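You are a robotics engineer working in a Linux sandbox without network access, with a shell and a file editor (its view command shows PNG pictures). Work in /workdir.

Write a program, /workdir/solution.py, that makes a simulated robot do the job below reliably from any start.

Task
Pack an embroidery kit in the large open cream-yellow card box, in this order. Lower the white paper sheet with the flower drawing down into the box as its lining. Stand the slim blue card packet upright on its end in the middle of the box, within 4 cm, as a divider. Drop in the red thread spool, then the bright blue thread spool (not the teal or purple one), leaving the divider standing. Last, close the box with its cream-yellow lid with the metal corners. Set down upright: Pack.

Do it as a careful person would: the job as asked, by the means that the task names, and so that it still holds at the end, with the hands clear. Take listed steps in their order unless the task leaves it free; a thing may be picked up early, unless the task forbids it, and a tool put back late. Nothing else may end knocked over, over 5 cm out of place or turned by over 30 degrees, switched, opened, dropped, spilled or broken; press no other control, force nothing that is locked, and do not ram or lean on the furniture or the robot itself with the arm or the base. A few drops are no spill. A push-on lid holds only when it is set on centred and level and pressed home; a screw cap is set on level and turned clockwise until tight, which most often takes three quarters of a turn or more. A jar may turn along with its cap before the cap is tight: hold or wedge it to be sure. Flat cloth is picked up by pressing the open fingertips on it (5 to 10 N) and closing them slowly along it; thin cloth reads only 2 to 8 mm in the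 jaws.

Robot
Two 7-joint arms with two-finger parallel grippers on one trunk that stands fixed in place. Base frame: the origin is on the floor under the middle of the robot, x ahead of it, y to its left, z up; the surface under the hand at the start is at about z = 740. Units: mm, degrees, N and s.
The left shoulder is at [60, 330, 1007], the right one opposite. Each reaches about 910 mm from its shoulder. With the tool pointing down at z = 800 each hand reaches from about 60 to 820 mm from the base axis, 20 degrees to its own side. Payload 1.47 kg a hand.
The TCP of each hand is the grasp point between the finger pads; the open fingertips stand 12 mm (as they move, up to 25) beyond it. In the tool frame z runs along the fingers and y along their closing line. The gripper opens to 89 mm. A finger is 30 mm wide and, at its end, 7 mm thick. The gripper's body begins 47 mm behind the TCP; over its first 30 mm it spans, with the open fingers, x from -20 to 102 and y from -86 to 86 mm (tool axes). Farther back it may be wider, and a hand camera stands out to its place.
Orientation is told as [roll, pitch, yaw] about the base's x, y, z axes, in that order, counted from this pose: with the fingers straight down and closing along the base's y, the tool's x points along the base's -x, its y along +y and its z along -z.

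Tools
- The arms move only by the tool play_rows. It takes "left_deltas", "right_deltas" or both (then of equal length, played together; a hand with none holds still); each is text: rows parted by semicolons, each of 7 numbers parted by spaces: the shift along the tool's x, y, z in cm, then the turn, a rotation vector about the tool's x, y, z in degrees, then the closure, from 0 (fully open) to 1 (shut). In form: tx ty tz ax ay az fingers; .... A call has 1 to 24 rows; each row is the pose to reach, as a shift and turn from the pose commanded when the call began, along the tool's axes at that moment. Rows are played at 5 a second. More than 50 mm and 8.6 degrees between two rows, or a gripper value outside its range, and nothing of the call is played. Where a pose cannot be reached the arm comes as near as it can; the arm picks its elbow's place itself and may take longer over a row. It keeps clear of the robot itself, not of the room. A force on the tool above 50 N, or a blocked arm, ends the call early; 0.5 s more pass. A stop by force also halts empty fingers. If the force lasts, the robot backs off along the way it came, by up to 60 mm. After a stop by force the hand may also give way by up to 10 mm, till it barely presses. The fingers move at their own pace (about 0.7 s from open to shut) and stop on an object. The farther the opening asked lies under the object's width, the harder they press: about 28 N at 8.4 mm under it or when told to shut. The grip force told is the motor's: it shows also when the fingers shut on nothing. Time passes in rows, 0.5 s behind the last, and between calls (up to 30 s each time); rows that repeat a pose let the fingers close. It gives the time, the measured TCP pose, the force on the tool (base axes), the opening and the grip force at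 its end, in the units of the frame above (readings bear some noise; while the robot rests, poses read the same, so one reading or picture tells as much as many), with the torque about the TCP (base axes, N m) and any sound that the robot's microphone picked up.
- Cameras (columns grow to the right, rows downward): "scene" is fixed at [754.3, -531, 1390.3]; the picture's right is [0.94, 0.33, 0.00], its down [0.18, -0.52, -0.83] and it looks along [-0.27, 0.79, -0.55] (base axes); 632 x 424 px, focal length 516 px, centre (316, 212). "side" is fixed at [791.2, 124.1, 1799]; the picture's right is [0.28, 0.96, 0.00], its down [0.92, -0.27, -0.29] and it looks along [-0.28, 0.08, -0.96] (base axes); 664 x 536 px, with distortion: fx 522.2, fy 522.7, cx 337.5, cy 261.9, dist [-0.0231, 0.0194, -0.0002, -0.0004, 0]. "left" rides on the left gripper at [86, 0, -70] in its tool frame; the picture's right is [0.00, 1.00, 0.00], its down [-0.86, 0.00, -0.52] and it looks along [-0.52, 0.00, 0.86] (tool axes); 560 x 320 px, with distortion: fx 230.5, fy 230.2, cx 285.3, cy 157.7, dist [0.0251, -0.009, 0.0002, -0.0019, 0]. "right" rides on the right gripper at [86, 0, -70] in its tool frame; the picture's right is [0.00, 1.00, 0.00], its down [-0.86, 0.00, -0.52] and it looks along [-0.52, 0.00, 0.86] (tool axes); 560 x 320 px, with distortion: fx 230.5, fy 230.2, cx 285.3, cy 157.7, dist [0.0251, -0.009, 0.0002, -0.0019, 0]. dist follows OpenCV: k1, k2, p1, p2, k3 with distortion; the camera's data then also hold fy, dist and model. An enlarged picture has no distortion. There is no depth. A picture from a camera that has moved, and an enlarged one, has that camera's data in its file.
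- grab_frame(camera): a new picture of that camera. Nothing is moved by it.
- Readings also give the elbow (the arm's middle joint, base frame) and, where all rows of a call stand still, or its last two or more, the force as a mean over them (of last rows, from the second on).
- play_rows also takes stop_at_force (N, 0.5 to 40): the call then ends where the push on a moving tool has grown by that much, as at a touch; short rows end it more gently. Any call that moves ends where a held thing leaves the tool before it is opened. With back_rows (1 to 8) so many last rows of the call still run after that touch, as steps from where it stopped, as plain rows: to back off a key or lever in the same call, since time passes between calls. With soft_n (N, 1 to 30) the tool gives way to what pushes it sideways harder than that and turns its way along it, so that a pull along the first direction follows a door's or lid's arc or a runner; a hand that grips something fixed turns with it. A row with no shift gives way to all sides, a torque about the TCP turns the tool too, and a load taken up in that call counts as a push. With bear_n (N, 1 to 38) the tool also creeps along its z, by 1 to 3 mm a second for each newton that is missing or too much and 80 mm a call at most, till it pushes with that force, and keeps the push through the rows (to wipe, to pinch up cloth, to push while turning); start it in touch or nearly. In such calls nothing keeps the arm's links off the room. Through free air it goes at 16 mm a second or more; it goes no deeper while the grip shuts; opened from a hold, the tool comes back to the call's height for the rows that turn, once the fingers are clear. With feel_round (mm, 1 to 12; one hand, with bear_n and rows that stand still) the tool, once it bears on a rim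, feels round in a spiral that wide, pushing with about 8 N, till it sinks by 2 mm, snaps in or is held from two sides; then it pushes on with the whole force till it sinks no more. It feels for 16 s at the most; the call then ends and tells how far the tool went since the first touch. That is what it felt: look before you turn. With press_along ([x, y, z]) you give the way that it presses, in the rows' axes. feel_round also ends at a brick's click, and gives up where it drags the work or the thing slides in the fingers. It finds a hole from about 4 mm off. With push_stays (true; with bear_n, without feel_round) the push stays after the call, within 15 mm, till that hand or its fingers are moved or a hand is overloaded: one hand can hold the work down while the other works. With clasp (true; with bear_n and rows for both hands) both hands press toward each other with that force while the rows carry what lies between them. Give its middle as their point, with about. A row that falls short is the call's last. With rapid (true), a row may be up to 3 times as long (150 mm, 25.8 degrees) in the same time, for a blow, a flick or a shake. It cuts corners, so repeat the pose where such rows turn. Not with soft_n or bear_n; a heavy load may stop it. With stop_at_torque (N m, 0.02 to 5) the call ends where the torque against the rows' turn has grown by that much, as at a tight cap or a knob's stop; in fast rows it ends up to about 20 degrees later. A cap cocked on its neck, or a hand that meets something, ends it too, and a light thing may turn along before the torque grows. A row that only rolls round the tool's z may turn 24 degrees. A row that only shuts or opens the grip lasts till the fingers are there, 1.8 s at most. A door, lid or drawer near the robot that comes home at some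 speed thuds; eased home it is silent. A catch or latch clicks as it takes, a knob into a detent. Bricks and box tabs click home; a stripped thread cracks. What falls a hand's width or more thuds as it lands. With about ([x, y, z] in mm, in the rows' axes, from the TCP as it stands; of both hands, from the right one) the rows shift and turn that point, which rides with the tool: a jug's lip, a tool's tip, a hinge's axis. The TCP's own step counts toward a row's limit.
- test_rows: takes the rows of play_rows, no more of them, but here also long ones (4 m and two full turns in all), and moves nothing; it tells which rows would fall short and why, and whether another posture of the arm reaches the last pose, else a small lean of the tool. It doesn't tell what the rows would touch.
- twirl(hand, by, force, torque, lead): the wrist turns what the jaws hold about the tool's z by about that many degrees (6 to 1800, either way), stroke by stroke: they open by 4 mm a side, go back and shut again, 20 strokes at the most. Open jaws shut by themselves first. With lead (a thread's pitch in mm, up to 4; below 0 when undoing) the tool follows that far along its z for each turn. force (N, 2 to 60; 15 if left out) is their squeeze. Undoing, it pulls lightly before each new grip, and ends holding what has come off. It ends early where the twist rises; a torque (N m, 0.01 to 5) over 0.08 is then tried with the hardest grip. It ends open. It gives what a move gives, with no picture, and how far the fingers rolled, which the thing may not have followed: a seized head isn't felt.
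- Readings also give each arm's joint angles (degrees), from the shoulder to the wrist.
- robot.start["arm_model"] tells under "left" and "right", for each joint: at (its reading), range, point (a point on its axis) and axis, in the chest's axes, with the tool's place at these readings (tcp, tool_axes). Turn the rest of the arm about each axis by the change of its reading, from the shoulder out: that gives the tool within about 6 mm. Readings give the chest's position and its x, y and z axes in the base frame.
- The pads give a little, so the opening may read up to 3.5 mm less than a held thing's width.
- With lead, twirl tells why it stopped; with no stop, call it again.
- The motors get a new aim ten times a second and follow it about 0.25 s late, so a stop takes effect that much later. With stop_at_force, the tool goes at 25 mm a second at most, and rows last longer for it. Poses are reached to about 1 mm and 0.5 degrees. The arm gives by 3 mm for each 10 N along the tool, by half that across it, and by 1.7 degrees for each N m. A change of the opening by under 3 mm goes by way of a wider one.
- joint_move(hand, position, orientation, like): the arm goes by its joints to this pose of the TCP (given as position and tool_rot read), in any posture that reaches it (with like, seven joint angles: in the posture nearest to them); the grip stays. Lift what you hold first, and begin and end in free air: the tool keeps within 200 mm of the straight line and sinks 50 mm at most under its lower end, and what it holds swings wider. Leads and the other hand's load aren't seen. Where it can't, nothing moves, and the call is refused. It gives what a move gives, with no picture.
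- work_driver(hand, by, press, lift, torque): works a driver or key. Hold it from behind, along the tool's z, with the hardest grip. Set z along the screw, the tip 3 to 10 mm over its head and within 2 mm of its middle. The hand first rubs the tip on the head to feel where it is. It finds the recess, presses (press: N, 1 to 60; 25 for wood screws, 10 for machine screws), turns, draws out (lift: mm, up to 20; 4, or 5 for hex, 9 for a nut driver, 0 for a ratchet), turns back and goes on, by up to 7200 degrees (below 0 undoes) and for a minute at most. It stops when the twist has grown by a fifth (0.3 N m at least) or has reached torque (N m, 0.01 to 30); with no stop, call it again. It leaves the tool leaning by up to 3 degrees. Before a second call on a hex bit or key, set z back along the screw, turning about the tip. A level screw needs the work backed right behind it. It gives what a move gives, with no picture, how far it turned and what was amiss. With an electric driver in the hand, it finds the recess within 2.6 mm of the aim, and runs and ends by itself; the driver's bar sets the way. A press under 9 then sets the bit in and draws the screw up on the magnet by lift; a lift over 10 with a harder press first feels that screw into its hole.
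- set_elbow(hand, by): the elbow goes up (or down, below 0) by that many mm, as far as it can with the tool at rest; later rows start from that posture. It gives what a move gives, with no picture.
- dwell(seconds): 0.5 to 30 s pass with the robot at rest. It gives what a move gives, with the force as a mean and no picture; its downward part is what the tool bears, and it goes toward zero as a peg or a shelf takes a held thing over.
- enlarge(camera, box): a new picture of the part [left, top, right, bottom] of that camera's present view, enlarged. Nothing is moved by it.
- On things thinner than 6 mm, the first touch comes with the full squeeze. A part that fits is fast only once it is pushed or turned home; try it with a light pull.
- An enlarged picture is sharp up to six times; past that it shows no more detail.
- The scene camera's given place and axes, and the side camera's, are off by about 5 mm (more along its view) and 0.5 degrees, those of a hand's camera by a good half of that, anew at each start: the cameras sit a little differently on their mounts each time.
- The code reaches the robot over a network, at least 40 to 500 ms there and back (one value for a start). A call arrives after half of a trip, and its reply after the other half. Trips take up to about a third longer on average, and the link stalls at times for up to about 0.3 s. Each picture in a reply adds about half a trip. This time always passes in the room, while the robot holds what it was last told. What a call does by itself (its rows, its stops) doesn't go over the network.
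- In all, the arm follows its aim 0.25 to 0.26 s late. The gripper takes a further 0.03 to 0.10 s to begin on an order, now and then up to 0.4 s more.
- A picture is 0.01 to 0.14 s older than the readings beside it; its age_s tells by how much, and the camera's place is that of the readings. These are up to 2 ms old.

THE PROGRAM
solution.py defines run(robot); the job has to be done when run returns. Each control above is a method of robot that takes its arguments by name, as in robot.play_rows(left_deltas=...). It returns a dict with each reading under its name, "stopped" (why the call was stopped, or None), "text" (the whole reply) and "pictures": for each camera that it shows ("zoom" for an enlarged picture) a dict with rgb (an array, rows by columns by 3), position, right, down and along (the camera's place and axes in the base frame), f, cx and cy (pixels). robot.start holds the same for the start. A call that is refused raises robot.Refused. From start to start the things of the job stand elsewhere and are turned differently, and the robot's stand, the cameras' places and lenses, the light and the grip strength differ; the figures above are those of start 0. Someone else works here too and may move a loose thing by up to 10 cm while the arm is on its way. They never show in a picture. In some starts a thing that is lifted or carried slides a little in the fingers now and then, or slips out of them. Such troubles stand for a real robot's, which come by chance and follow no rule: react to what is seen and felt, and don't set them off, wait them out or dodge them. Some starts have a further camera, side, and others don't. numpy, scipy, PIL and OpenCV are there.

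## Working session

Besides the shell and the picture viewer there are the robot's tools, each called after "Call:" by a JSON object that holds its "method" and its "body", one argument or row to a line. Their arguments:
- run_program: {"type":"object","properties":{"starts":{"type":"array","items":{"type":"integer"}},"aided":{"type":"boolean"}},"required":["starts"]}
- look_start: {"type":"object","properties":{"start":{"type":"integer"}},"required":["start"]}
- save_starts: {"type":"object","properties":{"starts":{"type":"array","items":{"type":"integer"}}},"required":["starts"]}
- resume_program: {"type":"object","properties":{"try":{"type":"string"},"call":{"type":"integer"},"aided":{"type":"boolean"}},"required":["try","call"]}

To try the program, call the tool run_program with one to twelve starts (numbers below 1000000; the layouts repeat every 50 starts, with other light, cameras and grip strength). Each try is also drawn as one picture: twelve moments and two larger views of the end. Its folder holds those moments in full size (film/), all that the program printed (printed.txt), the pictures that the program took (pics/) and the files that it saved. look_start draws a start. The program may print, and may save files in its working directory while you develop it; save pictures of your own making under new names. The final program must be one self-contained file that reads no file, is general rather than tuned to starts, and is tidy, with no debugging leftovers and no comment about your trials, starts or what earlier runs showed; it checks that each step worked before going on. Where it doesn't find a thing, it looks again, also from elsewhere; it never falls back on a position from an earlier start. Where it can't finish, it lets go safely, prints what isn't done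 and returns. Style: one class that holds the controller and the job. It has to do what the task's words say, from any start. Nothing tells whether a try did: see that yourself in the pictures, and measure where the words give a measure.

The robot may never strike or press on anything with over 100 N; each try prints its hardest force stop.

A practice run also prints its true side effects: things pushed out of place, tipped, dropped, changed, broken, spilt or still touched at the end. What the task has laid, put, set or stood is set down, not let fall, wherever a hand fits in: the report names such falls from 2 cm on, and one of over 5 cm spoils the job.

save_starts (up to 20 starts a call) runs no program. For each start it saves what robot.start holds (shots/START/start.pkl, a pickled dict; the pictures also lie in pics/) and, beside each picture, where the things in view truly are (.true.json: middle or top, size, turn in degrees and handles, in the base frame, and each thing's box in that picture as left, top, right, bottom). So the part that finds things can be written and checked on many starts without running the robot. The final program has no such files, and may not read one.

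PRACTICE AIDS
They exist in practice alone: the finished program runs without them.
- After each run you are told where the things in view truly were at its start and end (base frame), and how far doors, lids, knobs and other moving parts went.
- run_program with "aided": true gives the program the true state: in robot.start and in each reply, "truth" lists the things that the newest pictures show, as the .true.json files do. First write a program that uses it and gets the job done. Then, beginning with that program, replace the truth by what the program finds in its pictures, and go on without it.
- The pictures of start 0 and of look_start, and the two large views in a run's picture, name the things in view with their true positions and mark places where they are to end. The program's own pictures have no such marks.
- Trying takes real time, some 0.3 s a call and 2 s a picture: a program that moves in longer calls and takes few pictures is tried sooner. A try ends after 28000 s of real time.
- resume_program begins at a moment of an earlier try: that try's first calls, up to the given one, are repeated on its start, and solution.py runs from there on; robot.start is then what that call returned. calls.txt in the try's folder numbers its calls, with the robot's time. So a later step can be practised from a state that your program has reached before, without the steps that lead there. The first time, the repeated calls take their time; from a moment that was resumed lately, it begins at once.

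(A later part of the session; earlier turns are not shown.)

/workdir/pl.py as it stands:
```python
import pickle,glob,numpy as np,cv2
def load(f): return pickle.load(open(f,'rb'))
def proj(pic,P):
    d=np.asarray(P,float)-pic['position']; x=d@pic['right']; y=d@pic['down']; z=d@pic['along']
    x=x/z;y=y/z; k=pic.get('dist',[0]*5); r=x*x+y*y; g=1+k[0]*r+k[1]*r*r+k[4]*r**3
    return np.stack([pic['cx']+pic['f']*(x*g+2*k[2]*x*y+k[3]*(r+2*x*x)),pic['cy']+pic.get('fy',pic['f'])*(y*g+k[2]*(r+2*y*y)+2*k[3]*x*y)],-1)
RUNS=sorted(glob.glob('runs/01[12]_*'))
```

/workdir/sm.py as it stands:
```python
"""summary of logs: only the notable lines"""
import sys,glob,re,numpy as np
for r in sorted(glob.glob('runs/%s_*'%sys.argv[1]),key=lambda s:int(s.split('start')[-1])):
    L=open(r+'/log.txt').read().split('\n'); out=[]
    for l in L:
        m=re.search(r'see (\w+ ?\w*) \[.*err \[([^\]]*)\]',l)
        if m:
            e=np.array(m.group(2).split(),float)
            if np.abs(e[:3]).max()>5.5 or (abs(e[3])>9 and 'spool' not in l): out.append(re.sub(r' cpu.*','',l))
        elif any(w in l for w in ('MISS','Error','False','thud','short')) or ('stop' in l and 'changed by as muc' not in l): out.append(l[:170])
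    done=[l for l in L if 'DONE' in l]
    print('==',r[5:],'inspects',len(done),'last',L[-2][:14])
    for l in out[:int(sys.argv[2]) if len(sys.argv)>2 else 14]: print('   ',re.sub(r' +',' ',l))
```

Call:
{"method": "run_program", "body": {
  "starts": [18,19,21,22,24,25,26,27,28,29,31,32],
  "aided": true
}}

```text
start 18: the program ran to its end; ended at 429 s after 194 calls; force stops 0; side effects: none; picture: runs/030_start18/film.png
truly, at the start (base frame, mm): pattern sheet middle [430.0, 300.0, 740.0]; cream storage box middle [697.0, 152.0, 802.0], turned -86.0 degrees; bead pack middle [313.0, 512.0, 795.0], turned -2.0 degrees; cream storage box top [697.0, 152.0, 744.0], turned -86.0 degrees; thread spool middle [400.0, 450.0, 755.0], turned -105.0 degrees; thread spool middle [400.0, 530.0, 755.0], turned -105.0 degrees; cream storage box lid middle [380.0, 0.0, 835.0], turned 0.0 degrees; archive box lid middle [380.0, 0.0, 806.0], turned 0.0 degrees; lint roller middle [560.0, 710.0, 766.0], turned -85.0 degrees; archive box middle [380.0, 0.0, 778.0], turned 0.0 degrees
truly, at the end (base frame, mm): pattern sheet middle [697.0, 152.0, 744.0]; cream storage box middle [699.0, 159.0, 802.0], turned -87.0 degrees; bead pack middle [697.0, 157.0, 799.0], turned -87.0 degrees; cream storage box top [699.0, 159.0, 744.0], turned -87.0 degrees; thread spool middle [800.0, 196.0, 759.0], turned -89.0 degrees; thread spool middle [622.0, 127.0, 759.0], turned -101.0 degrees; cream storage box lid middle [700.0, 159.0, 851.0], turned -87.0 degrees; lint roller middle [560.0, 710.0, 766.0], turned -85.0 degrees
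truly, parts that move: copier power key slides from 0 (shut) to 2 (open) mm: -0 at the start, -0 to -0 on the way, -0 at the end; teal iron dial turns from 0 (shut) to 270 (open) degrees: 0 at the start, 0 to 0 on the way, 0 at the end
end t 428.5 calls 194

start 19: the program ran to its end; ended at 393 s after 182 calls; force stops 0; side effects: none; picture: runs/030_start19/film.png
truly, at the start (base frame, mm): pattern sheet middle [430.0, 250.0, 740.0]; cream storage box middle [687.0, 123.0, 802.0], turned 89.0 degrees; bead pack middle [656.0, 317.0, 795.0], turned 34.0 degrees; cream storage box top [687.0, 123.0, 744.0], turned 89.0 degrees; thread spool middle [400.0, 400.0, 755.0], turned -105.0 degrees; thread spool middle [400.0, 480.0, 755.0], turned -105.0 degrees; cream storage box lid middle [380.0, -50.0, 835.0], turned 0.0 degrees; archive box lid middle [380.0, -50.0, 806.0], turned 0.0 degrees; archive box middle [380.0, -50.0, 778.0], turned 0.0 degrees
truly, at the end (base frame, mm): pattern sheet middle [686.0, 116.0, 744.0]; cream storage box middle [687.0, 123.0, 802.0], turned 89.0 degrees; bead pack middle [686.0, 122.0, 799.0], turned 89.0 degrees; cream storage box top [687.0, 123.0, 744.0], turned 89.0 degrees; thread spool middle [607.0, 95.0, 759.0], turned -105.0 degrees; thread spool middle [790.0, 154.0, 759.0], turned 90.0 degrees; cream storage box lid middle [380.0, -50.0, 835.0], turned 0.0 degrees; archive box lid middle [380.0, -50.0, 806.0], turned 0.0 degrees; archive box middle [380.0, -50.0, 778.0], turned 0.0 degrees
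truly, parts that move: teal iron dial turns from 0 (shut) to 270 (open) degrees: 0 at the start, 0 to 0 on the way, 0 at the end
Stopped: the lid does not go on. Not done: lid.
end t 393.1 calls 182

start 21: the program ran to its end; ended at 336 s after 153 calls; force stops 0; side effects: none; picture: runs/030_start21/film.png
truly, at the start (base frame, mm): pattern sheet middle [380.0, 250.0, 740.0]; cream storage box middle [625.0, 132.0, 802.0], turned -169.0 degrees; bead pack middle [401.0, 616.0, 795.0], turned 103.0 degrees; cream storage box top [625.0, 132.0, 744.0], turned -169.0 degrees; thread spool middle [350.0, 400.0, 755.0], turned -105.0 degrees; thread spool middle [350.0, 480.0, 755.0], turned -105.0 degrees; cream storage box lid middle [330.0, -50.0, 835.0], turned 0.0 degrees; archive box lid middle [330.0, -50.0, 806.0], turned 0.0 degrees; archive box middle [330.0, -50.0, 778.0], turned 0.0 degrees; lint roller middle [510.0, 660.0, 766.0], turned -85.0 degrees; sponge middle [600.0, 610.0, 756.0]
truly, at the end (base frame, mm): pattern sheet middle [621.0, 136.0, 744.0]; cream storage box middle [634.0, 141.0, 802.0], turned -169.0 degrees; bead pack middle [632.0, 142.0, 799.0], turned -169.0 degrees; cream storage box top [634.0, 141.0, 744.0], turned -169.0 degrees; thread spool middle [653.0, 39.0, 759.0], turned 10.0 degrees; thread spool middle [649.0, 224.0, 759.0], turned 26.0 degrees; cream storage box lid middle [634.0, 141.0, 851.0], turned 11.0 degrees; lint roller middle [510.0, 660.0, 766.0], turned -85.0 degrees; sponge middle [600.0, 610.0, 756.0]
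truly, parts that move: teal iron dial turns from 0 (shut) to 270 (open) degrees: 0 at the start, 0 to 0 on the way, 0 at the end
end t 335.4 calls 153

start 22: the program ran to its end; ended at 372 s after 155 calls; force stops 0; side effects: none; picture: runs/030_start22/film.png
truly, at the start (base frame, mm): pattern sheet middle [430.0, 200.0, 740.0]; cream storage box middle [698.0, 75.0, 802.0], turned 168.0 degrees; bead pack middle [502.0, 465.0, 795.0], turned -144.0 degrees; cream storage box top [698.0, 75.0, 744.0], turned 168.0 degrees; thread spool middle [400.0, 350.0, 755.0], turned -105.0 degrees; thread spool middle [400.0, 430.0, 755.0], turned -105.0 degrees; cream storage box lid middle [380.0, -100.0, 835.0], turned 0.0 degrees; archive box lid middle [380.0, -100.0, 806.0], turned 0.0 degrees; archive box middle [380.0, -100.0, 778.0], turned 0.0 degrees
truly, at the end (base frame, mm): pattern sheet middle [692.0, 76.0, 744.0]; cream storage box middle [698.0, 75.0, 802.0], turned 168.0 degrees; bead pack middle [701.0, 72.0, 799.0], turned 167.0 degrees; cream storage box top [698.0, 75.0, 744.0], turned 168.0 degrees; thread spool middle [718.0, 167.0, 759.0], turned -27.0 degrees; thread spool middle [653.0, 3.0, 759.0], turned 2.0 degrees; cream storage box lid middle [380.0, -100.0, 835.0], turned 0.0 degrees; archive box lid middle [380.0, -100.0, 806.0], turned 0.0 degrees; archive box middle [380.0, -100.0, 778.0], turned 0.0 degrees
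truly, parts that move: teal iron dial turns from 0 (shut) to 270 (open) degrees: 0 at the start, 0 to 0 on the way, 0 at the end
Stopped: the lid does not go on. Not done: lid.
end t 372.2 calls 155

start 24: the program ran to its end; ended at 358 s after 150 calls; force stops 0; side effects: none; picture: runs/030_start24/film.png
truly, at the start (base frame, mm): pattern sheet middle [430.0, 250.0, 740.0]; cream storage box middle [690.0, 170.0, 802.0], turned 0.0 degrees; bead pack middle [519.0, 483.0, 795.0], turned -117.0 degrees; cream storage box top [690.0, 170.0, 744.0], turned 0.0 degrees; thread spool middle [400.0, 400.0, 755.0], turned -105.0 degrees; thread spool middle [400.0, 480.0, 755.0], turned -105.0 degrees; cream storage box lid middle [380.0, -50.0, 835.0], turned 0.0 degrees; archive box lid middle [380.0, -50.0, 806.0], turned 0.0 degrees; archive box middle [380.0, -50.0, 778.0], turned 0.0 degrees
truly, at the end (base frame, mm): pattern sheet middle [692.0, 171.0, 744.0]; cream storage box middle [699.0, 177.0, 802.0], turned 0.0 degrees; bead pack middle [698.0, 176.0, 799.0], turned 180.0 degrees; cream storage box top [699.0, 177.0, 744.0], turned 0.0 degrees; thread spool middle [701.0, 273.0, 759.0], turned 0.0 degrees; thread spool middle [669.0, 78.0, 759.0], turned 1.0 degrees; cream storage box lid middle [700.0, 177.0, 851.0], turned 0.0 degrees; lint roller middle [560.0, 660.0, 766.0], turned -85.0 degrees
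truly, parts that move: teal iron dial turns from 0 (shut) to 270 (open) degrees: 0 at the start, 0 to 0 on the way, 0 at the end
end t 357.9 calls 150

start 25: the program ran to its end; ended at 414 s after 184 calls; force stops 0; side effects: none; picture: runs/030_start25/film.png
truly, at the start (base frame, mm): pattern sheet middle [380.0, 300.0, 740.0]; cream storage box middle [631.0, 185.0, 802.0], turned 85.0 degrees; bead pack middle [465.0, 464.0, 795.0], turned -135.0 degrees; cream storage box top [631.0, 185.0, 744.0], turned 85.0 degrees; thread spool middle [350.0, 450.0, 755.0], turned -105.0 degrees; thread spool middle [350.0, 530.0, 755.0], turned -105.0 degrees; cream storage box lid middle [330.0, 0.0, 835.0], turned 0.0 degrees; archive box lid middle [330.0, 0.0, 806.0], turned 0.0 degrees; lint roller middle [510.0, 710.0, 766.0], turned -85.0 degrees; archive box middle [330.0, 0.0, 778.0], turned 0.0 degrees
truly, at the end (base frame, mm): pattern sheet middle [640.0, 179.0, 744.0]; cream storage box middle [635.0, 190.0, 802.0], turned 85.0 degrees; bead pack middle [635.0, 185.0, 799.0], turned -91.0 degrees; cream storage box top [635.0, 190.0, 744.0], turned 85.0 degrees; thread spool middle [735.0, 180.0, 759.0], turned 85.0 degrees; thread spool middle [558.0, 224.0, 759.0], turned 100.0 degrees; cream storage box lid middle [635.0, 190.0, 851.0], turned 85.0 degrees; lint roller middle [510.0, 710.0, 766.0], turned -85.0 degrees
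truly, parts that move: teal iron dial turns from 0 (shut) to 270 (open) degrees: 0 at the start, 0 to 0 on the way, 0 at the end
end t 413.8 calls 184

start 26: the program ran to its end; ended at 346 s after 149 calls; force stops 0; side effects: none; picture: runs/030_start26/film.png
truly, at the start (base frame, mm): pattern sheet middle [480.0, 250.0, 740.0]; cream storage box middle [740.0, 170.0, 802.0], turned 0.0 degrees; bead pack middle [415.0, 545.0, 795.0], turned 114.0 degrees; cream storage box top [740.0, 170.0, 744.0], turned 0.0 degrees; thread spool middle [450.0, 400.0, 755.0], turned -105.0 degrees; thread spool middle [450.0, 480.0, 755.0], turned -105.0 degrees; cream storage box lid middle [430.0, -50.0, 835.0], turned 0.0 degrees; archive box lid middle [430.0, -50.0, 806.0], turned 0.0 degrees; archive box middle [430.0, -50.0, 778.0], turned 0.0 degrees; lint roller middle [610.0, 660.0, 766.0], turned -85.0 degrees; sponge middle [700.0, 610.0, 756.0]
truly, at the end (base frame, mm): pattern sheet middle [740.0, 174.0, 744.0]; cream storage box middle [749.0, 177.0, 802.0], turned 0.0 degrees; bead pack middle [749.0, 175.0, 799.0], turned -1.0 degrees; cream storage box top [749.0, 177.0, 744.0], turned 0.0 degrees; thread spool middle [719.0, 276.0, 759.0], turned 0.0 degrees; thread spool middle [720.0, 79.0, 759.0], turned -179.0 degrees; cream storage box lid middle [748.0, 177.0, 851.0], turned 0.0 degrees; lint roller middle [610.0, 660.0, 766.0], turned -85.0 degrees
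truly, parts that move: teal iron dial turns from 0 (shut) to 270 (open) degrees: 0 at the start, 0 to 0 on the way, 0 at the end
end t 346.3 calls 149

start 27: the program ran to its end; ended at 300 s after 145 calls; force stops 0; side effects: none; picture: runs/030_start27/film.png
truly, at the start (base frame, mm): pattern sheet middle [480.0, 200.0, 740.0]; cream storage box middle [740.0, 120.0, 802.0], turned 0.0 degrees; bead pack middle [519.0, 537.0, 795.0], turned -45.0 degrees; cream storage box top [740.0, 120.0, 744.0], turned 0.0 degrees; thread spool middle [450.0, 350.0, 755.0], turned -105.0 degrees; thread spool middle [450.0, 430.0, 755.0], turned -105.0 degrees; cream storage box lid middle [430.0, -100.0, 835.0], turned 0.0 degrees; archive box lid middle [430.0, -100.0, 806.0], turned 0.0 degrees; archive box middle [430.0, -100.0, 778.0], turned 0.0 degrees
truly, at the end (base frame, mm): pattern sheet middle [742.0, 126.0, 744.0]; cream storage box middle [748.0, 128.0, 802.0], turned 0.0 degrees; bead pack middle [747.0, 123.0, 799.0], turned 0.0 degrees; cream storage box top [748.0, 128.0, 744.0], turned 0.0 degrees; thread spool middle [714.0, 188.0, 759.0], turned -109.0 degrees; thread spool middle [783.0, 211.0, 759.0], turned -46.0 degrees; cream storage box lid middle [748.0, 127.0, 851.0], turned 0.0 degrees; lint roller middle [610.0, 610.0, 766.0], turned -85.0 degrees
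truly, parts that move: teal iron dial turns from 0 (shut) to 270 (open) degrees: 0 at the start, 0 to 0 on the way, 0 at the end
end t 300.0 calls 145

start 28: the program ran to its end; ended at 322 s after 173 calls; force stops 0; side effects: bead pack tipped; picture: runs/030_start28/film.png
truly, at the start (base frame, mm): pattern sheet middle [380.0, 250.0, 740.0]; cream storage box middle [640.0, 170.0, 802.0], turned 0.0 degrees; bead pack middle [269.0, 490.0, 795.0], turned -36.0 degrees; cream storage box top [640.0, 170.0, 744.0], turned 0.0 degrees; thread spool middle [350.0, 400.0, 755.0], turned -105.0 degrees; thread spool middle [350.0, 480.0, 755.0], turned -105.0 degrees; cream storage box lid middle [330.0, -50.0, 835.0], turned 0.0 degrees; archive box lid middle [330.0, -50.0, 806.0], turned 0.0 degrees; lint roller middle [510.0, 660.0, 766.0], turned -85.0 degrees; sponge middle [600.0, 610.0, 756.0]; archive box middle [330.0, -50.0, 778.0], turned 0.0 degrees
truly, at the end (base frame, mm): pattern sheet middle [633.0, 169.0, 746.0]; cream storage box middle [640.0, 170.0, 802.0], turned 0.0 degrees; bead pack middle [372.0, 239.0, 750.0], turned -71.0 degrees; cream storage box top [640.0, 170.0, 744.0], turned 0.0 degrees; thread spool middle [350.0, 400.0, 755.0], turned -105.0 degrees; thread spool middle [350.0, 480.0, 755.0], turned -105.0 degrees; cream storage box lid middle [330.0, -50.0, 835.0], turned 0.0 degrees; archive box lid middle [330.0, -50.0, 806.0], turned 0.0 degrees; archive box middle [330.0, -50.0, 778.0], turned 0.0 degrees
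truly, parts that move: teal iron dial turns from 0 (shut) to 270 (open) degrees: 0 at the start, 0 to 0 on the way, 0 at the end
Stopped: the packet does not stay in one place. Not done: packet, red spool, blue spool, lid.
end t 322.2 calls 173

start 29: the program ran to its end; ended at 325 s after 147 calls; force stops 0; side effects: none; picture: runs/030_start29/film.png
truly, at the start (base frame, mm): pattern sheet middle [480.0, 300.0, 740.0]; cream storage box middle [740.0, 220.0, 802.0], turned 0.0 degrees; bead pack middle [642.0, 439.0, 795.0], turned -141.0 degrees; cream storage box top [740.0, 220.0, 744.0], turned 0.0 degrees; thread spool middle [450.0, 450.0, 755.0], turned -105.0 degrees; thread spool middle [450.0, 530.0, 755.0], turned -105.0 degrees; cream storage box lid middle [430.0, 0.0, 835.0], turned 0.0 degrees; archive box lid middle [430.0, 0.0, 806.0], turned 0.0 degrees; archive box middle [430.0, 0.0, 778.0], turned 0.0 degrees
truly, at the end (base frame, mm): pattern sheet middle [744.0, 225.0, 744.0]; cream storage box middle [749.0, 226.0, 802.0], turned 0.0 degrees; bead pack middle [744.0, 222.0, 799.0], turned 31.0 degrees; cream storage box top [749.0, 226.0, 744.0], turned 0.0 degrees; thread spool middle [714.0, 331.0, 759.0], turned 17.0 degrees; thread spool middle [717.0, 146.0, 759.0], turned 61.0 degrees; cream storage box lid middle [750.0, 227.0, 851.0], turned 0.0 degrees
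truly, parts that move: teal iron dial turns from 0 (shut) to 270 (open) degrees: 0 at the start, 0 to 0 on the way, 0 at the end
end t 324.5 calls 147

start 31: the program ran to its end; ended at 358 s after 168 calls; force stops 0; side effects: none; picture: runs/030_start31/film.png
truly, at the start (base frame, mm): pattern sheet middle [430.0, 300.0, 740.0]; cream storage box middle [693.0, 194.0, 802.0], turned 96.0 degrees; bead pack middle [341.0, 510.0, 795.0], turned -95.0 degrees; cream storage box top [693.0, 194.0, 744.0], turned 96.0 degrees; thread spool middle [400.0, 450.0, 755.0], turned -105.0 degrees; thread spool middle [400.0, 530.0, 755.0], turned -105.0 degrees; cream storage box lid middle [380.0, 0.0, 835.0], turned 0.0 degrees; archive box lid middle [380.0, 0.0, 806.0], turned 0.0 degrees; archive box middle [380.0, 0.0, 778.0], turned 0.0 degrees
truly, at the end (base frame, mm): pattern sheet middle [696.0, 192.0, 744.0]; cream storage box middle [694.0, 203.0, 802.0], turned 95.0 degrees; bead pack middle [692.0, 199.0, 799.0], turned -85.0 degrees; cream storage box top [694.0, 203.0, 744.0], turned 95.0 degrees; thread spool middle [790.0, 212.0, 759.0], turned 79.0 degrees; thread spool middle [610.0, 228.0, 759.0], turned 111.0 degrees; cream storage box lid middle [693.0, 203.0, 851.0], turned -85.0 degrees; lint roller middle [560.0, 710.0, 766.0], turned -85.0 degrees
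truly, parts that move: teal iron dial turns from 0 (shut) to 270 (open) degrees: 0 at the start, 0 to 0 on the way, 0 at the end
end t 358.3 calls 168

start 32: the program ran to its end; ended at 347 s after 149 calls; force stops 0; side effects: none; picture: runs/030_start32/film.png
truly, at the start (base frame, mm): pattern sheet middle [430.0, 300.0, 740.0]; cream storage box middle [661.0, 222.0, 802.0], turned 175.0 degrees; bead pack middle [573.0, 502.0, 795.0], turned -92.0 degrees; cream storage box top [661.0, 222.0, 744.0], turned 175.0 degrees; thread spool middle [400.0, 450.0, 755.0], turned -105.0 degrees; thread spool middle [400.0, 530.0, 755.0], turned -105.0 degrees; cream storage box lid middle [380.0, 0.0, 835.0], turned 0.0 degrees; archive box lid middle [380.0, 0.0, 806.0], turned 0.0 degrees; archive box middle [380.0, 0.0, 778.0], turned 0.0 degrees; lint roller middle [560.0, 710.0, 766.0], turned -85.0 degrees
truly, at the end (base frame, mm): pattern sheet middle [667.0, 297.0, 748.0]; cream storage box middle [663.0, 236.0, 802.0], turned 177.0 degrees; bead pack middle [664.0, 232.0, 799.0], turned 177.0 degrees; cream storage box top [663.0, 236.0, 744.0], turned 177.0 degrees; thread spool middle [669.0, 338.0, 759.0], turned -14.0 degrees; thread spool middle [630.0, 159.0, 759.0], turned -168.0 degrees; cream storage box lid middle [663.0, 236.0, 851.0], turned -3.0 degrees; lint roller middle [560.0, 710.0, 766.0], turned -85.0 degrees
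truly, parts that move: teal iron dial turns from 0 (shut) to 270 (open) degrees: 0 at the start, 0 to 0 on the way, 0 at the end
end t 346.6 calls 149
```

```bash
cd /workdir && python sm.py 030 16
```

```text
== 030_start18 inspects 7 last  425.8 #193 se
     108.3 #45 stop stopped in row 18 (left hand): the held thing left the tool; the comma [605.7 238.2 989.5] [-0.2 -0.9 -0.5] open 0.0
     108.3 #45 text heard: thud
     135.2 #56 stop stopped in row 5 (left hand): the held thing left the tool; the comman [588.7 393.2 990.1] [0.1 0. 0.4] open 0.0
     135.2 #56 text heard: thud
     262.2 #108 MISS box [19]
== 030_start19 inspects 4 last 
     20.1 #10 see box [1, 2, 3] [693.2 124.8 802. ] 90 m 0.75 s 0.77 err [6.2 1.8 0. 0.9]
     199.5 #85 MISS box [16]
     249.4 #112 MISS lid [24, 25]
     290.8 #133 MISS lid [32, 33]
     334.1 #154 MISS lid [40, 41]
     377.9 #175 MISS lid [48, 49]
     raise RuntimeError("the lid does not go on")
    RuntimeError: the lid does not go on
== 030_start21 inspects 4 last  332.7 #152 se
     34.0 #12 MISS red spool [1, 2, 3]
     38.8 #16 MISS blue spool [1, 2, 3]
     170.4 #72 MISS box [15]
== 030_start22 inspects 4 last 
     162.7 #66 MISS box [13]
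     266.6 #108 MISS lid [22, 23]
     298.7 #122 MISS lid [28, 29]
     331.1 #137 MISS lid [34, 35]
     362.5 #151 MISS lid [40, 41]
     raise RuntimeError("the lid does not go on")
    RuntimeError: the lid does not go on
== 030_start24 inspects 4 last  354.4 #149 se
     167.1 #65 MISS box [13]
     230.4 #87 MISS box [17]
== 030_start25 inspects 4 last  411.0 #183 se
     36.0 #12 see red spool [1, 2, 3] [364. 452.2 768. ] 14 m 0.69 s 1.0 err [14. 2.2 13. -9.8]
     77.2 #29 MISS box [7]
     187.5 #74 MISS box [15]
     246.5 #96 MISS box [19]
     300.1 #123 MISS lid [27, 28]
     398.3 #177 stop stopped in row 4 (right hand): the held thing left the tool; the comma [648.7 329. 863.5] [ 0.4 0.6 -0.1] open 63.9
== 030_start26 inspects 4 last  342.2 #148 se
     162.7 #65 MISS box [13]
     225.1 #87 MISS box [17]
== 030_start27 inspects 4 last  297.0 #144 se
     20.0 #10 see lid [1, 2, 3] [431.1 -93.2 835. ] 1 m 0.57 s 0.62 err [1.1 6.8 0. 0.8]
== 030_start28 inspects 3 last 
     18.6 #9 see box [1, 2, 3] [646.8 165.3 802. ] 180 m 0.78 s 0.85 err [ 6.8 -4.7 0. 0.1]
     18.6 #9 see lid [1, 2, 3] [333. -59.4 835. ] 0 m 0.65 s 0.64 err [ 3. -9.4 0. -0.3]
     18.6 #9 see packet [1, 2, 3] [856.2 134.1 750. ] 0 m 0.6 s 1.0 err [ 587.2 -355.9 -45. 35.6]
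     36.0 #12 MISS packet [4]
     43.6 #16 MISS packet [5]
     51.9 #20 MISS packet [6]
     59.3 #24 MISS packet [7]
     64.0 #28 MISS packet [8]
     68.2 #32 MISS packet [9]
     72.1 #36 MISS packet [10]
     75.7 #40 MISS packet [11]
     80.1 #44 MISS packet [12]
     84.6 #48 MISS packet [13]
     89.1 #51 MISS red spool [1, 2, 3]
     94.4 #55 MISS blue spool [1, 2, 3]
     168.1 #90 stop stopped in row 14 (left hand): the held thing left the tool; the comma [503.1 286.2 990.6] [ 0.2 -1.9 -1.3] open 0.0
== 030_start29 inspects 4 last  321.6 #146 se
     20.5 #9 see packet [1, 2, 3] [640.7 445.6 795. ] 230 m 0.79 s 0.84 err [-1.3 6.6 0. 11.4]
     159.8 #66 MISS box [13]
== 030_start31 inspects 5 last  355.6 #167 se
     19.5 #9 see packet [1, 2, 3] [335.5 514.3 795. ] 99 m 0.74 s 1.0 err [-5.5 4.3 0. 14.1]
     103.6 #44 stop stopped in row 8 (left hand): the held thing left the tool; the comman [340.8 508.2 990.6] [-0.5 0.7 -0.3] open 0.2
     103.6 #44 text heard: thud
     107.1 #46 MISS packet [10]
     184.8 #79 MISS box [16]
== 030_start32 inspects 4 last  343.8 #148 se
     70.7 #27 MISS box [7]
     171.0 #68 MISS box [14]
```

```bash
cd /workdir && cat runs/030_start28/log.txt | cut -c1-190
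```

```text
   0.0 #0    TRUE sheet [380.  249.8 740. ] 4.09 tilt 1.0
   0.0 #0    TRUE box [640. 170. 802.] 0.0 tilt 0
   0.0 #0    TRUE packet [269. 490. 795.] -36.0 tilt 0
   0.0 #0    TRUE lid [330. -50. 835.] 0.0 tilt 0
   0.0 #0    TRUE red spool [350. 400. 755.] 24 tilt 90
   0.0 #0    TRUE blue spool [350. 480. 755.] 24 tilt 90
  18.6 #9 see box [1, 2, 3] [646.8 165.3 802. ] 180 m 0.78 s 0.85 err [ 6.8 -4.7  0.   0.1] cpu 0.76
  18.6 #9 see lid [1, 2, 3] [333.  -59.4 835. ] 0 m 0.65 s 0.64 err [ 3.  -9.4  0.  -0.3] cpu 1.51
  18.6 #9 calib [ 2.8 -1.3  0.  -0. ] [ 1.6 -1.2  0.  -0.4] [-1.6  2.2  5.6 -0.2 -0.2  0.3] [ 0. -0. -0.  0.  0.  0.]
  18.6 #9 see sheet [1, 2, 3] [381.6 251.  740. ] 4 m 0.87 s 1.0 err [ 1.6  1.2  0.  -0.3] cpu 4.67
  18.6 #9 see packet [1, 2, 3] [856.2 134.1 750. ] 0 m 0.6 s 1.0 err [ 587.2 -355.9  -45.    35.6] cpu 4.35
  36.0 #12 MISS packet [4]
  43.6 #16 MISS packet [5]
  51.9 #20 MISS packet [6]
  59.3 #24 MISS packet [7]
  64.0 #28 MISS packet [8]
  68.2 #32 MISS packet [9]
  72.1 #36 MISS packet [10]
  75.7 #40 MISS packet [11]
  80.1 #44 MISS packet [12]
  84.6 #48 MISS packet [13]
  89.1 #51 see packet [14] [271.6 489.5 795. ] 142 m 0.86 s 1.0 err [ 2.6 -0.5  0.  -1.9] cpu 0.81
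  89.1 #51 MISS red spool [1, 2, 3]
  94.4 #55 see red spool [15] [352.4 399.6 755. ] 24 m 0.82 s 1.0 err [ 2.4 -0.4  0.   0.1] cpu 0.28
  94.4 #55 MISS blue spool [1, 2, 3]
  96.3 #57 see blue spool [16] [352.8 479.3 755. ] 23 m 0.77 s 1.0 err [ 2.8 -0.7  0.  -0.7] cpu 0.24
  96.3 #57  plan pinch the sheet [381.6 251.  753. ] head 4 lean 0 gap 89.0 cost 0.33 room 35.55 cpu 0.0
 101.5 #61 see sheet [17] [380.9 250.  740. ] 3 m 0.84 s 1.0 err [ 0.9  0.2  0.  -0.8] cpu 1.46
 111.6 #65   stop stopped in row 4 (left hand): the force on the tool changed by as much [381.1 249.  753.5] [-0.3 -0.1  1.3] open 88.9
 112.6 #66    TRUE sheet [381.5 250.8 740. ] 4.09 tilt 5.0
 116.2 #67    TRUE sheet [383.5 250.8 740. ] 3.54 tilt 30.0
 119.0 #68    TRUE sheet [379.8 247.8 777. ] 3.01 tilt 75.0
 121.2 #69    TRUE sheet [381.2 246.8 926. ] 3.01 tilt 74.0
 121.2 #70 pinch 56 True
 121.2 #70  plan lower the sheet into the box [632.8 168.7 759. ] head 0 lean 5 gap None cost 1.2 room 17.91 cpu 0.03
 125.4 #71    TRUE sheet [635.5 166.8 930. ] -0.82 tilt 71.0
 125.4 #72 see box [19] [642.7 169.3 802. ] 180 m 0.76 s 0.47 err [ 2.7 -0.7  0.  -0.1] cpu 0.08
 126.8 #73    TRUE sheet [636.  167.8 896. ] -0.27 tilt 70.0
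 132.2 #74    TRUE sheet [637.2 166.2 775. ] -0.27 tilt 71.0
 134.8 #75    TRUE sheet [635.8 169.5 746. ] -0.55 tilt 69.0
 138.6 #76    TRUE sheet [633. 169. 744.] -0.55 tilt 7.0
 146.1 #81 see box [20] [642.4 169.1 802. ] 180 m 0.87 s 0.98 err [ 2.4 -0.9  0.  -0.1] cpu 0.07
 146.1 #81 lined True
 146.1 #81 DONE ['sheet'] [-78  18 104 102 -23  62  15]
 146.1 #81  plan grasp the packet [274.3 487.4 833. ] head 142 lean 20 gap 56.0 cost 4.4 room 50.31 cpu 0.02
 152.5 #84 see packet [21] [269.8 490.8 795. ] 144 m 0.87 s 1.0 err [0.8 0.8 0.  0.1] cpu 0.91
 164.8 #89    TRUE packet [270. 491. 951.] -36.0 tilt 0
 164.8 #89  plan stand the packet up [639.  169.1 849. ] head 0 lean 20 gap 0 cost 0.0 room 51.0 cpu 0.01
 168.1 #90    TRUE packet [344. 292. 750.] -52.0 tilt 90
 168.1 #90   stop stopped in row 14 (left hand): the held thing left the tool; the comma [503.1 286.2 990.6] [ 0.2 -1.9 -1.3] open 0.0
 168.1 #90   text heard: thud
 170.7 #92 see box [22] [642.1 169.7 802. ] 180 m 0.86 s 0.87 err [ 2.1 -0.3  0.  -0.1] cpu 0.09
 170.7 #92 MISS packet [22]
 176.6 #95 see packet [23] [347.1 291.5 750. ] 128 m 0.87 s 1.0 err [ 3.1 -0.5  0.  -0.2] cpu 0.99
 176.6 #95 DONE ['sheet'] [-156  101  154  166  -46  100   50]
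 176.6 #95  plan grasp the packet [379.3 316.5 770.8] head 38 lean 35 gap 80.0 cost 13.68 room 15.89 cpu 0.01
 184.3 #99 see packet [24] [348.3 293.7 750. ] 128 m 0.77 s 0.82 err [ 4.3  1.7  0.  -0.4] cpu 0.95
 197.6 #104    TRUE packet [345. 291. 971.] -53.0 tilt 90
 197.6 #104  plan stand the packet up [424.6 220.5 847.7] head -70 lean 55 gap 0 cost 0.98 room 39.95 cpu 0.15
 200.2 #105    TRUE packet [372. 239. 750.] -71.0 tilt 90
 200.2 #105   stop stopped in row 10 (left hand): the held thing left the tool; the comma [400.9 271.7 988.7] [ 0.3 -0.2  0.2] open 0.0
 200.2 #105   text heard: thud
 213.2 #110 see box [25] [642.6 169.5 802. ] 180 m 0.88 s 0.85 err [ 2.6 -0.5  0.  -0. ] cpu 0.08
 213.2 #110 MISS packet [25]
 219.4 #113 see packet [26] [374.7 238.3 750. ] 109 m 0.9 s 1.0 err [ 2.7 -0.7  0.  -0.3] cpu 1.09
 219.4 #113 DONE ['sheet'] [-127   87  152  166  -42   83   39]
 219.4 #113  plan grasp the packet [336.2 225.2 770.8] head -161 lean 35 gap 80.0 cost 28.68 room 22.84 cpu 0.03
 229.0 #117 MISS packet [27]
 237.0 #121 see packet [28] [349.  237.5 795. ] 11 m 0.61 s 1.0 err [-23.   -1.5  45.   81.8] cpu 0.74
 237.0 #121  plan grasp the packet [350.7 237.9 833. ] head 11 lean 10 gap 56.0 cost 0.69 room 58.46 cpu 0.01
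 242.4 #125 MISS packet [29]
 247.1 #129 MISS packet [30]
 254.0 #133 see packet [31] [375.1 239.8 750. ] 109 m 0.85 s 1.0 err [ 3.1  0.8  0.  -0.1] cpu 0.79
 254.0 #133  plan grasp the packet [336.5 226.6 770.8] head -161 lean 35 gap 80.0 cost 28.76 room 24.13 cpu 0.03
 265.2 #138 MISS packet [32]
 273.1 #142 see packet [33] [351.5 238.  795. ] 13 m 0.64 s 1.0 err [-20.5  -1.   45.   83.7] cpu 1.41
 273.1 #142  plan grasp the packet [353.2 238.4 833. ] head 13 lean 10 gap 56.0 cost 0.69 room 56.36 cpu 0.0
 279.0 #146 MISS packet [34]
 283.6 #150 MISS packet [35]
 289.1 #154 see packet [36] [374.9 240.1 750. ] 109 m 0.87 s 1.0 err [ 2.9  1.1  0.  -0.2] cpu 0.73
 289.1 #154  plan grasp the packet [336.4 226.9 770.8] head -161 lean 35 gap 80.0 cost 28.93 room 24.49 cpu 0.03
 300.0 #159 MISS packet [37]
 308.3 #163 see packet [38] [351.4 238.5 795. ] 12 m 0.64 s 1.0 err [-20.6  -0.5  45.   83.2] cpu 1.37
 308.3 #163  plan grasp the packet [353.1 238.8 833. ] head 12 lean 10 gap 56.0 cost 0.69 room 56.36 cpu 0.0
 314.1 #167 MISS packet [39]
 318.7 #171 see packet [40] [374.4 238.5 750. ] 109 m 0.69 s 1.0 err [ 2.4 -0.5  0.  -0.2] cpu 1.72
 318.7 #171 Traceback (most recent call last):
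  File "solution.py", line 1052, in work
    self.pack()
    ~~~~~~~~~^^
  File "solution.py", line 1033, in pack
    self.stand_packet(attempt)
    ~~~~~~~~~~~~~~~~~^^^^^^^^^
  File "solution.py", line 794, in stand_packet
    grasp, place = self.pick("packet", self.plan_packet), None
                   ~~~~~~~~~^^^^^^^^^^^^^^^^^^^^^^^^^^^^
  File "solution.py", line 661, in pick
    grasp = self.hover(name, plan)
  File "solution.py", line 633, in hover
    raise RuntimeError("the %s does not stay in one place" % name)
RuntimeError: the packet does not stay in one place
```

```bash
cd /workdir && cat sv.py ph.py; python sv.py 030_28:1,2,3,27,28,29,30,31
```

```text
"""sv.py run:view[,view..] ... : draw views with masks and the believed outlines"""
from ph import *
ims=[]; masks=('box','packet','red spool','blue spool') if '-m' in sys.argv else ()
for a in sys.argv[1:]:
    if a[0]=='-': continue
    r,ns=a.split(':'); r=r.replace('_','_start')
    for n in ns.split(','):
        k,v=full(vf(r,int(n))); ims.append(draw(k,v,[(n,t) for n,t in k.things.items() if n!='sheet'] if '-n' not in sys.argv else [],masks=masks,size=(480,274) if '-l' not in sys.argv else (700,400)))
mont(ims,3 if '-l' not in sys.argv else 2)
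import glob,pickle,time,sys,numpy as np,cv2
exec(''.join(open(f).read() for f in sorted(glob.glob('/workdir/src/*.py'))),globals())
from pl import load
np.set_printoptions(precision=1,suppress=True,linewidth=200)
ST=load('/workdir/shots/0/start.pkl')
def new(): return KitPacker(Record(start=ST))
def getview(k,f):
    d=load(f); k.carrying=d.get("carrying", "x" if "_box_" in f else None)
    d=load(f); k.state.update(d['state']); v=k.view(d['cam'],d['pic']); v.truth={n:Record(**t) for n,t in d['truth'].items()}; v.tag=f.split('_start')[-1][:-4]; v.state=d['state']; return v
def files(r,pat): return sorted(glob.glob(r+'/v*_'+pat+'*.pkl'))
RUNS=sorted(glob.glob('runs/01[12]_*'))
def err(t,T,per=180): return np.r_[t.p-T.p,wrapped(t.yaw-T.yaw,per)]
def draw(k,v,things=(),size=(480,274),masks=('box','packet','red spool','blue spool','sheet')):
    im=(v.rgb*(0.5+0.5*v.free[...,None]))[:,:,::-1].astype(np.uint8).copy()
    for n,c in zip(('box','packet','red spool','blue spool','sheet'),((0,200,0),(255,255,0),(255,0,255),(0,255,255),(0,0,255))):
        if n in masks:
            m=k.layer(v,n)>0.5; im[m]=(im[m]*0.4+np.array(c)*0.6).astype(np.uint8)
    for n,t in things:
        for u in k.project(v,t.p+k.outline(v,n,t)[0]@t.R.T): cv2.circle(im,tuple(np.round(u).astype(int)),1,(0,0,255),-1)
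    im=cv2.resize(im,size,interpolation=cv2.INTER_AREA); cv2.putText(im,v.tag,(3,12),0,0.4,(0,0,255),1); return im
def mont(ims,n):
    while len(ims)%n: ims.append(ims[0]*0)
    cv2.imwrite('/workdir/m.png',np.vstack([np.hstack(ims[i:i+n]) for i in range(0,len(ims),n)]))
def full(f):
    """controller in the state it had when the view was taken"""
    d=load(f); k=new(); k.mount=d['mount']; k.white=d['white']; k.things={n:Record(**t) for n,t in d['things'].items()}
    k.tolerance=2.0 if k.things else 4.0
    return k,getview(k,f)
def vf(r,n): return glob.glob('runs/%s/v%02d_*.pkl'%(r,n))[0]
```

View /workdir/m.png

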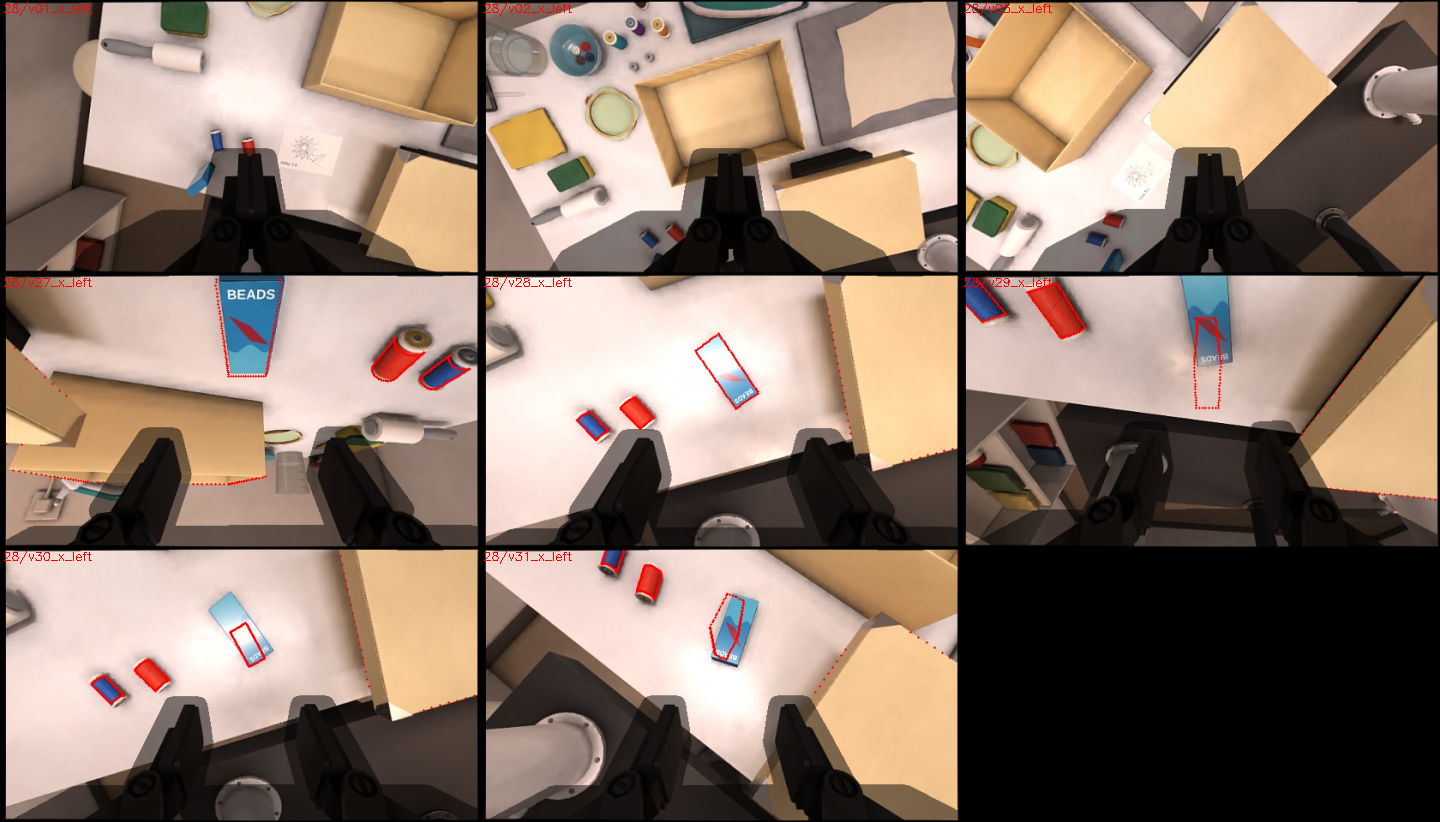

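```bash
cd /workdir && grep -n -A14 "DONE \['blue" runs/030_start19/log.txt | cut -c1-220; grep -n -A12 "DONE \['blue" runs/030_start22/log.txt | cut -c1-220; python sv.py -m 030_19:22,23,24,25 030_22:22,23 030_25:27,28 025_8:25
```

```text
77: 223.2 #97 DONE ['blue spool', 'packet', 'red spool', 'sheet'] [ 5  9 14 88 -3 62  2]
78- 225.5 #99 see box [19] [689.5 124.2 802. ] 90 m 0.76 s 0.69 err [2.5 1.2 0.  0.7] cpu 0.08
79- 228.3 #101 see lid [20] [382.4 -48.9 835. ] 0 m 0.54 s 0.56 err [2.4 1.1 0.  0.1] cpu 0.09
80- 239.2 #105 namespace(side=180, offset=0, lean=0, pitch=15, turn=np.float64(-90.37817772702749), cost=np.float64(4.8614707307976515))
81- 239.2 #105 see box [19, 21] [689.1 121.7 802. ] 89 m 0.78 s 0.89 err [ 2.1 -1.3  0.   0.5] cpu 0.09
82- 246.8 #109 see lid [22, 23] [381.  -48.1 835. ] 0 m 0.82 s 0.33 err [ 1.   1.9  0.  -0. ] cpu 0.14
83- 246.8 #109 calib [ 1.8 -0.6  0.   0.5] [ 0.4 -0.2  0.   0. ] [ 3.2  2.5  0.4 -0.  -0.   0.2] [-0.9 -1.2  1.  -0.  -0.1 -0.3]
84- 249.4 #112 MISS lid [24, 25]
85- 262.5 #118 see lid [26] [380.4 -50.3 835. ] 0 m 0.71 s 0.66 err [ 0.4 -0.3  0.   0.3] cpu 0.09
86- 265.3 #120 see box [27] [689.5 122.2 802. ] 90 m 0.89 s 0.79 err [ 2.5 -0.8  0.   0.7] cpu 0.09
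87- 268.0 #122 see lid [28] [380.5 -50.7 835. ] 0 m 0.7 s 0.68 err [ 0.5 -0.7  0.   0.4] cpu 0.09
88- 279.7 #126 namespace(side=180, offset=0, lean=0, pitch=15, turn=np.float64(-90.71322238341088), cost=np.float64(4.8932967358246575))
89- 279.7 #126 see box [27, 29] [689.2 122.4 802. ] 89 m 0.83 s 0.89 err [ 2.2 -0.6  0.   0.5] cpu 0.1
90- 288.1 #130 see lid [30, 31] [380.6 -50.4 835. ] 0 m 0.93 s 0.33 err [ 0.6 -0.4  0.   0.1] cpu 0.15
91- 288.1 #130 calib [ 2.2 -0.5  0.   0.5] [ 0.6 -0.3  0.   0.1] [ 3.1  2.5  0.4 -0.1 -0.1  0.2] [-0.8 -1.1  1.5  0.  -0.1 -0.3]
79: 243.0 #97 DONE ['blue spool', 'packet', 'red spool', 'sheet'] [-24  26  63  79 -29  68  16]
80- 246.2 #99 see box [19] [697.   73.1 802. ] 168 m 0.84 s 0.82 err [-1.  -1.9  0.  -0.2] cpu 0.08
81- 249.4 #101 see lid [20] [ 378.5 -100.7  835. ] 0 m 0.7 s 0.57 err [-1.5 -0.7  0.  -0. ] cpu 0.09
82- 261.4 #105 namespace(side=90, offset=25, lean=0, pitch=22, turn=np.float64(-12.203258837393207), cost=np.float64(4.1695288978942))
83- 261.4 #105 see box [19, 21] [696.7  73.  802. ] 168 m 0.76 s 0.88 err [-1.3 -2.   0.  -0.2] cpu 0.12
84- 266.6 #108 MISS lid [22, 23]
85- 274.8 #111 see lid [24] [ 378.4 -100.5  835. ] 0 m 0.84 s 0.65 err [-1.6 -0.5  0.   0.3] cpu 0.08
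86- 277.8 #113 see box [25] [697.6  73.2 802. ] 168 m 0.9 s 0.85 err [-0.4 -1.8  0.  -0.2] cpu 0.08
87- 280.9 #115 see lid [26] [ 378.3 -100.2  835. ] 0 m 0.88 s 0.63 err [-1.7 -0.2  0.   0.2] cpu 0.1
88- 293.7 #119 namespace(side=90, offset=25, lean=0, pitch=22, turn=np.float64(-12.40651033788572), cost=np.float64(4.2245556230173085))
89- 293.7 #119 see box [25, 27] [697.4  72.9 802. ] 168 m 0.8 s 0.89 err [-0.6 -2.1  0.  -0.2] cpu 0.09
90- 298.7 #122 MISS lid [28, 29]
91- 306.6 #125 see lid [30] [ 378.6 -100.4  835. ] 0 m 0.86 s 0.66 err [-1.4 -0.4  0.   0.2] cpu 0.08
```

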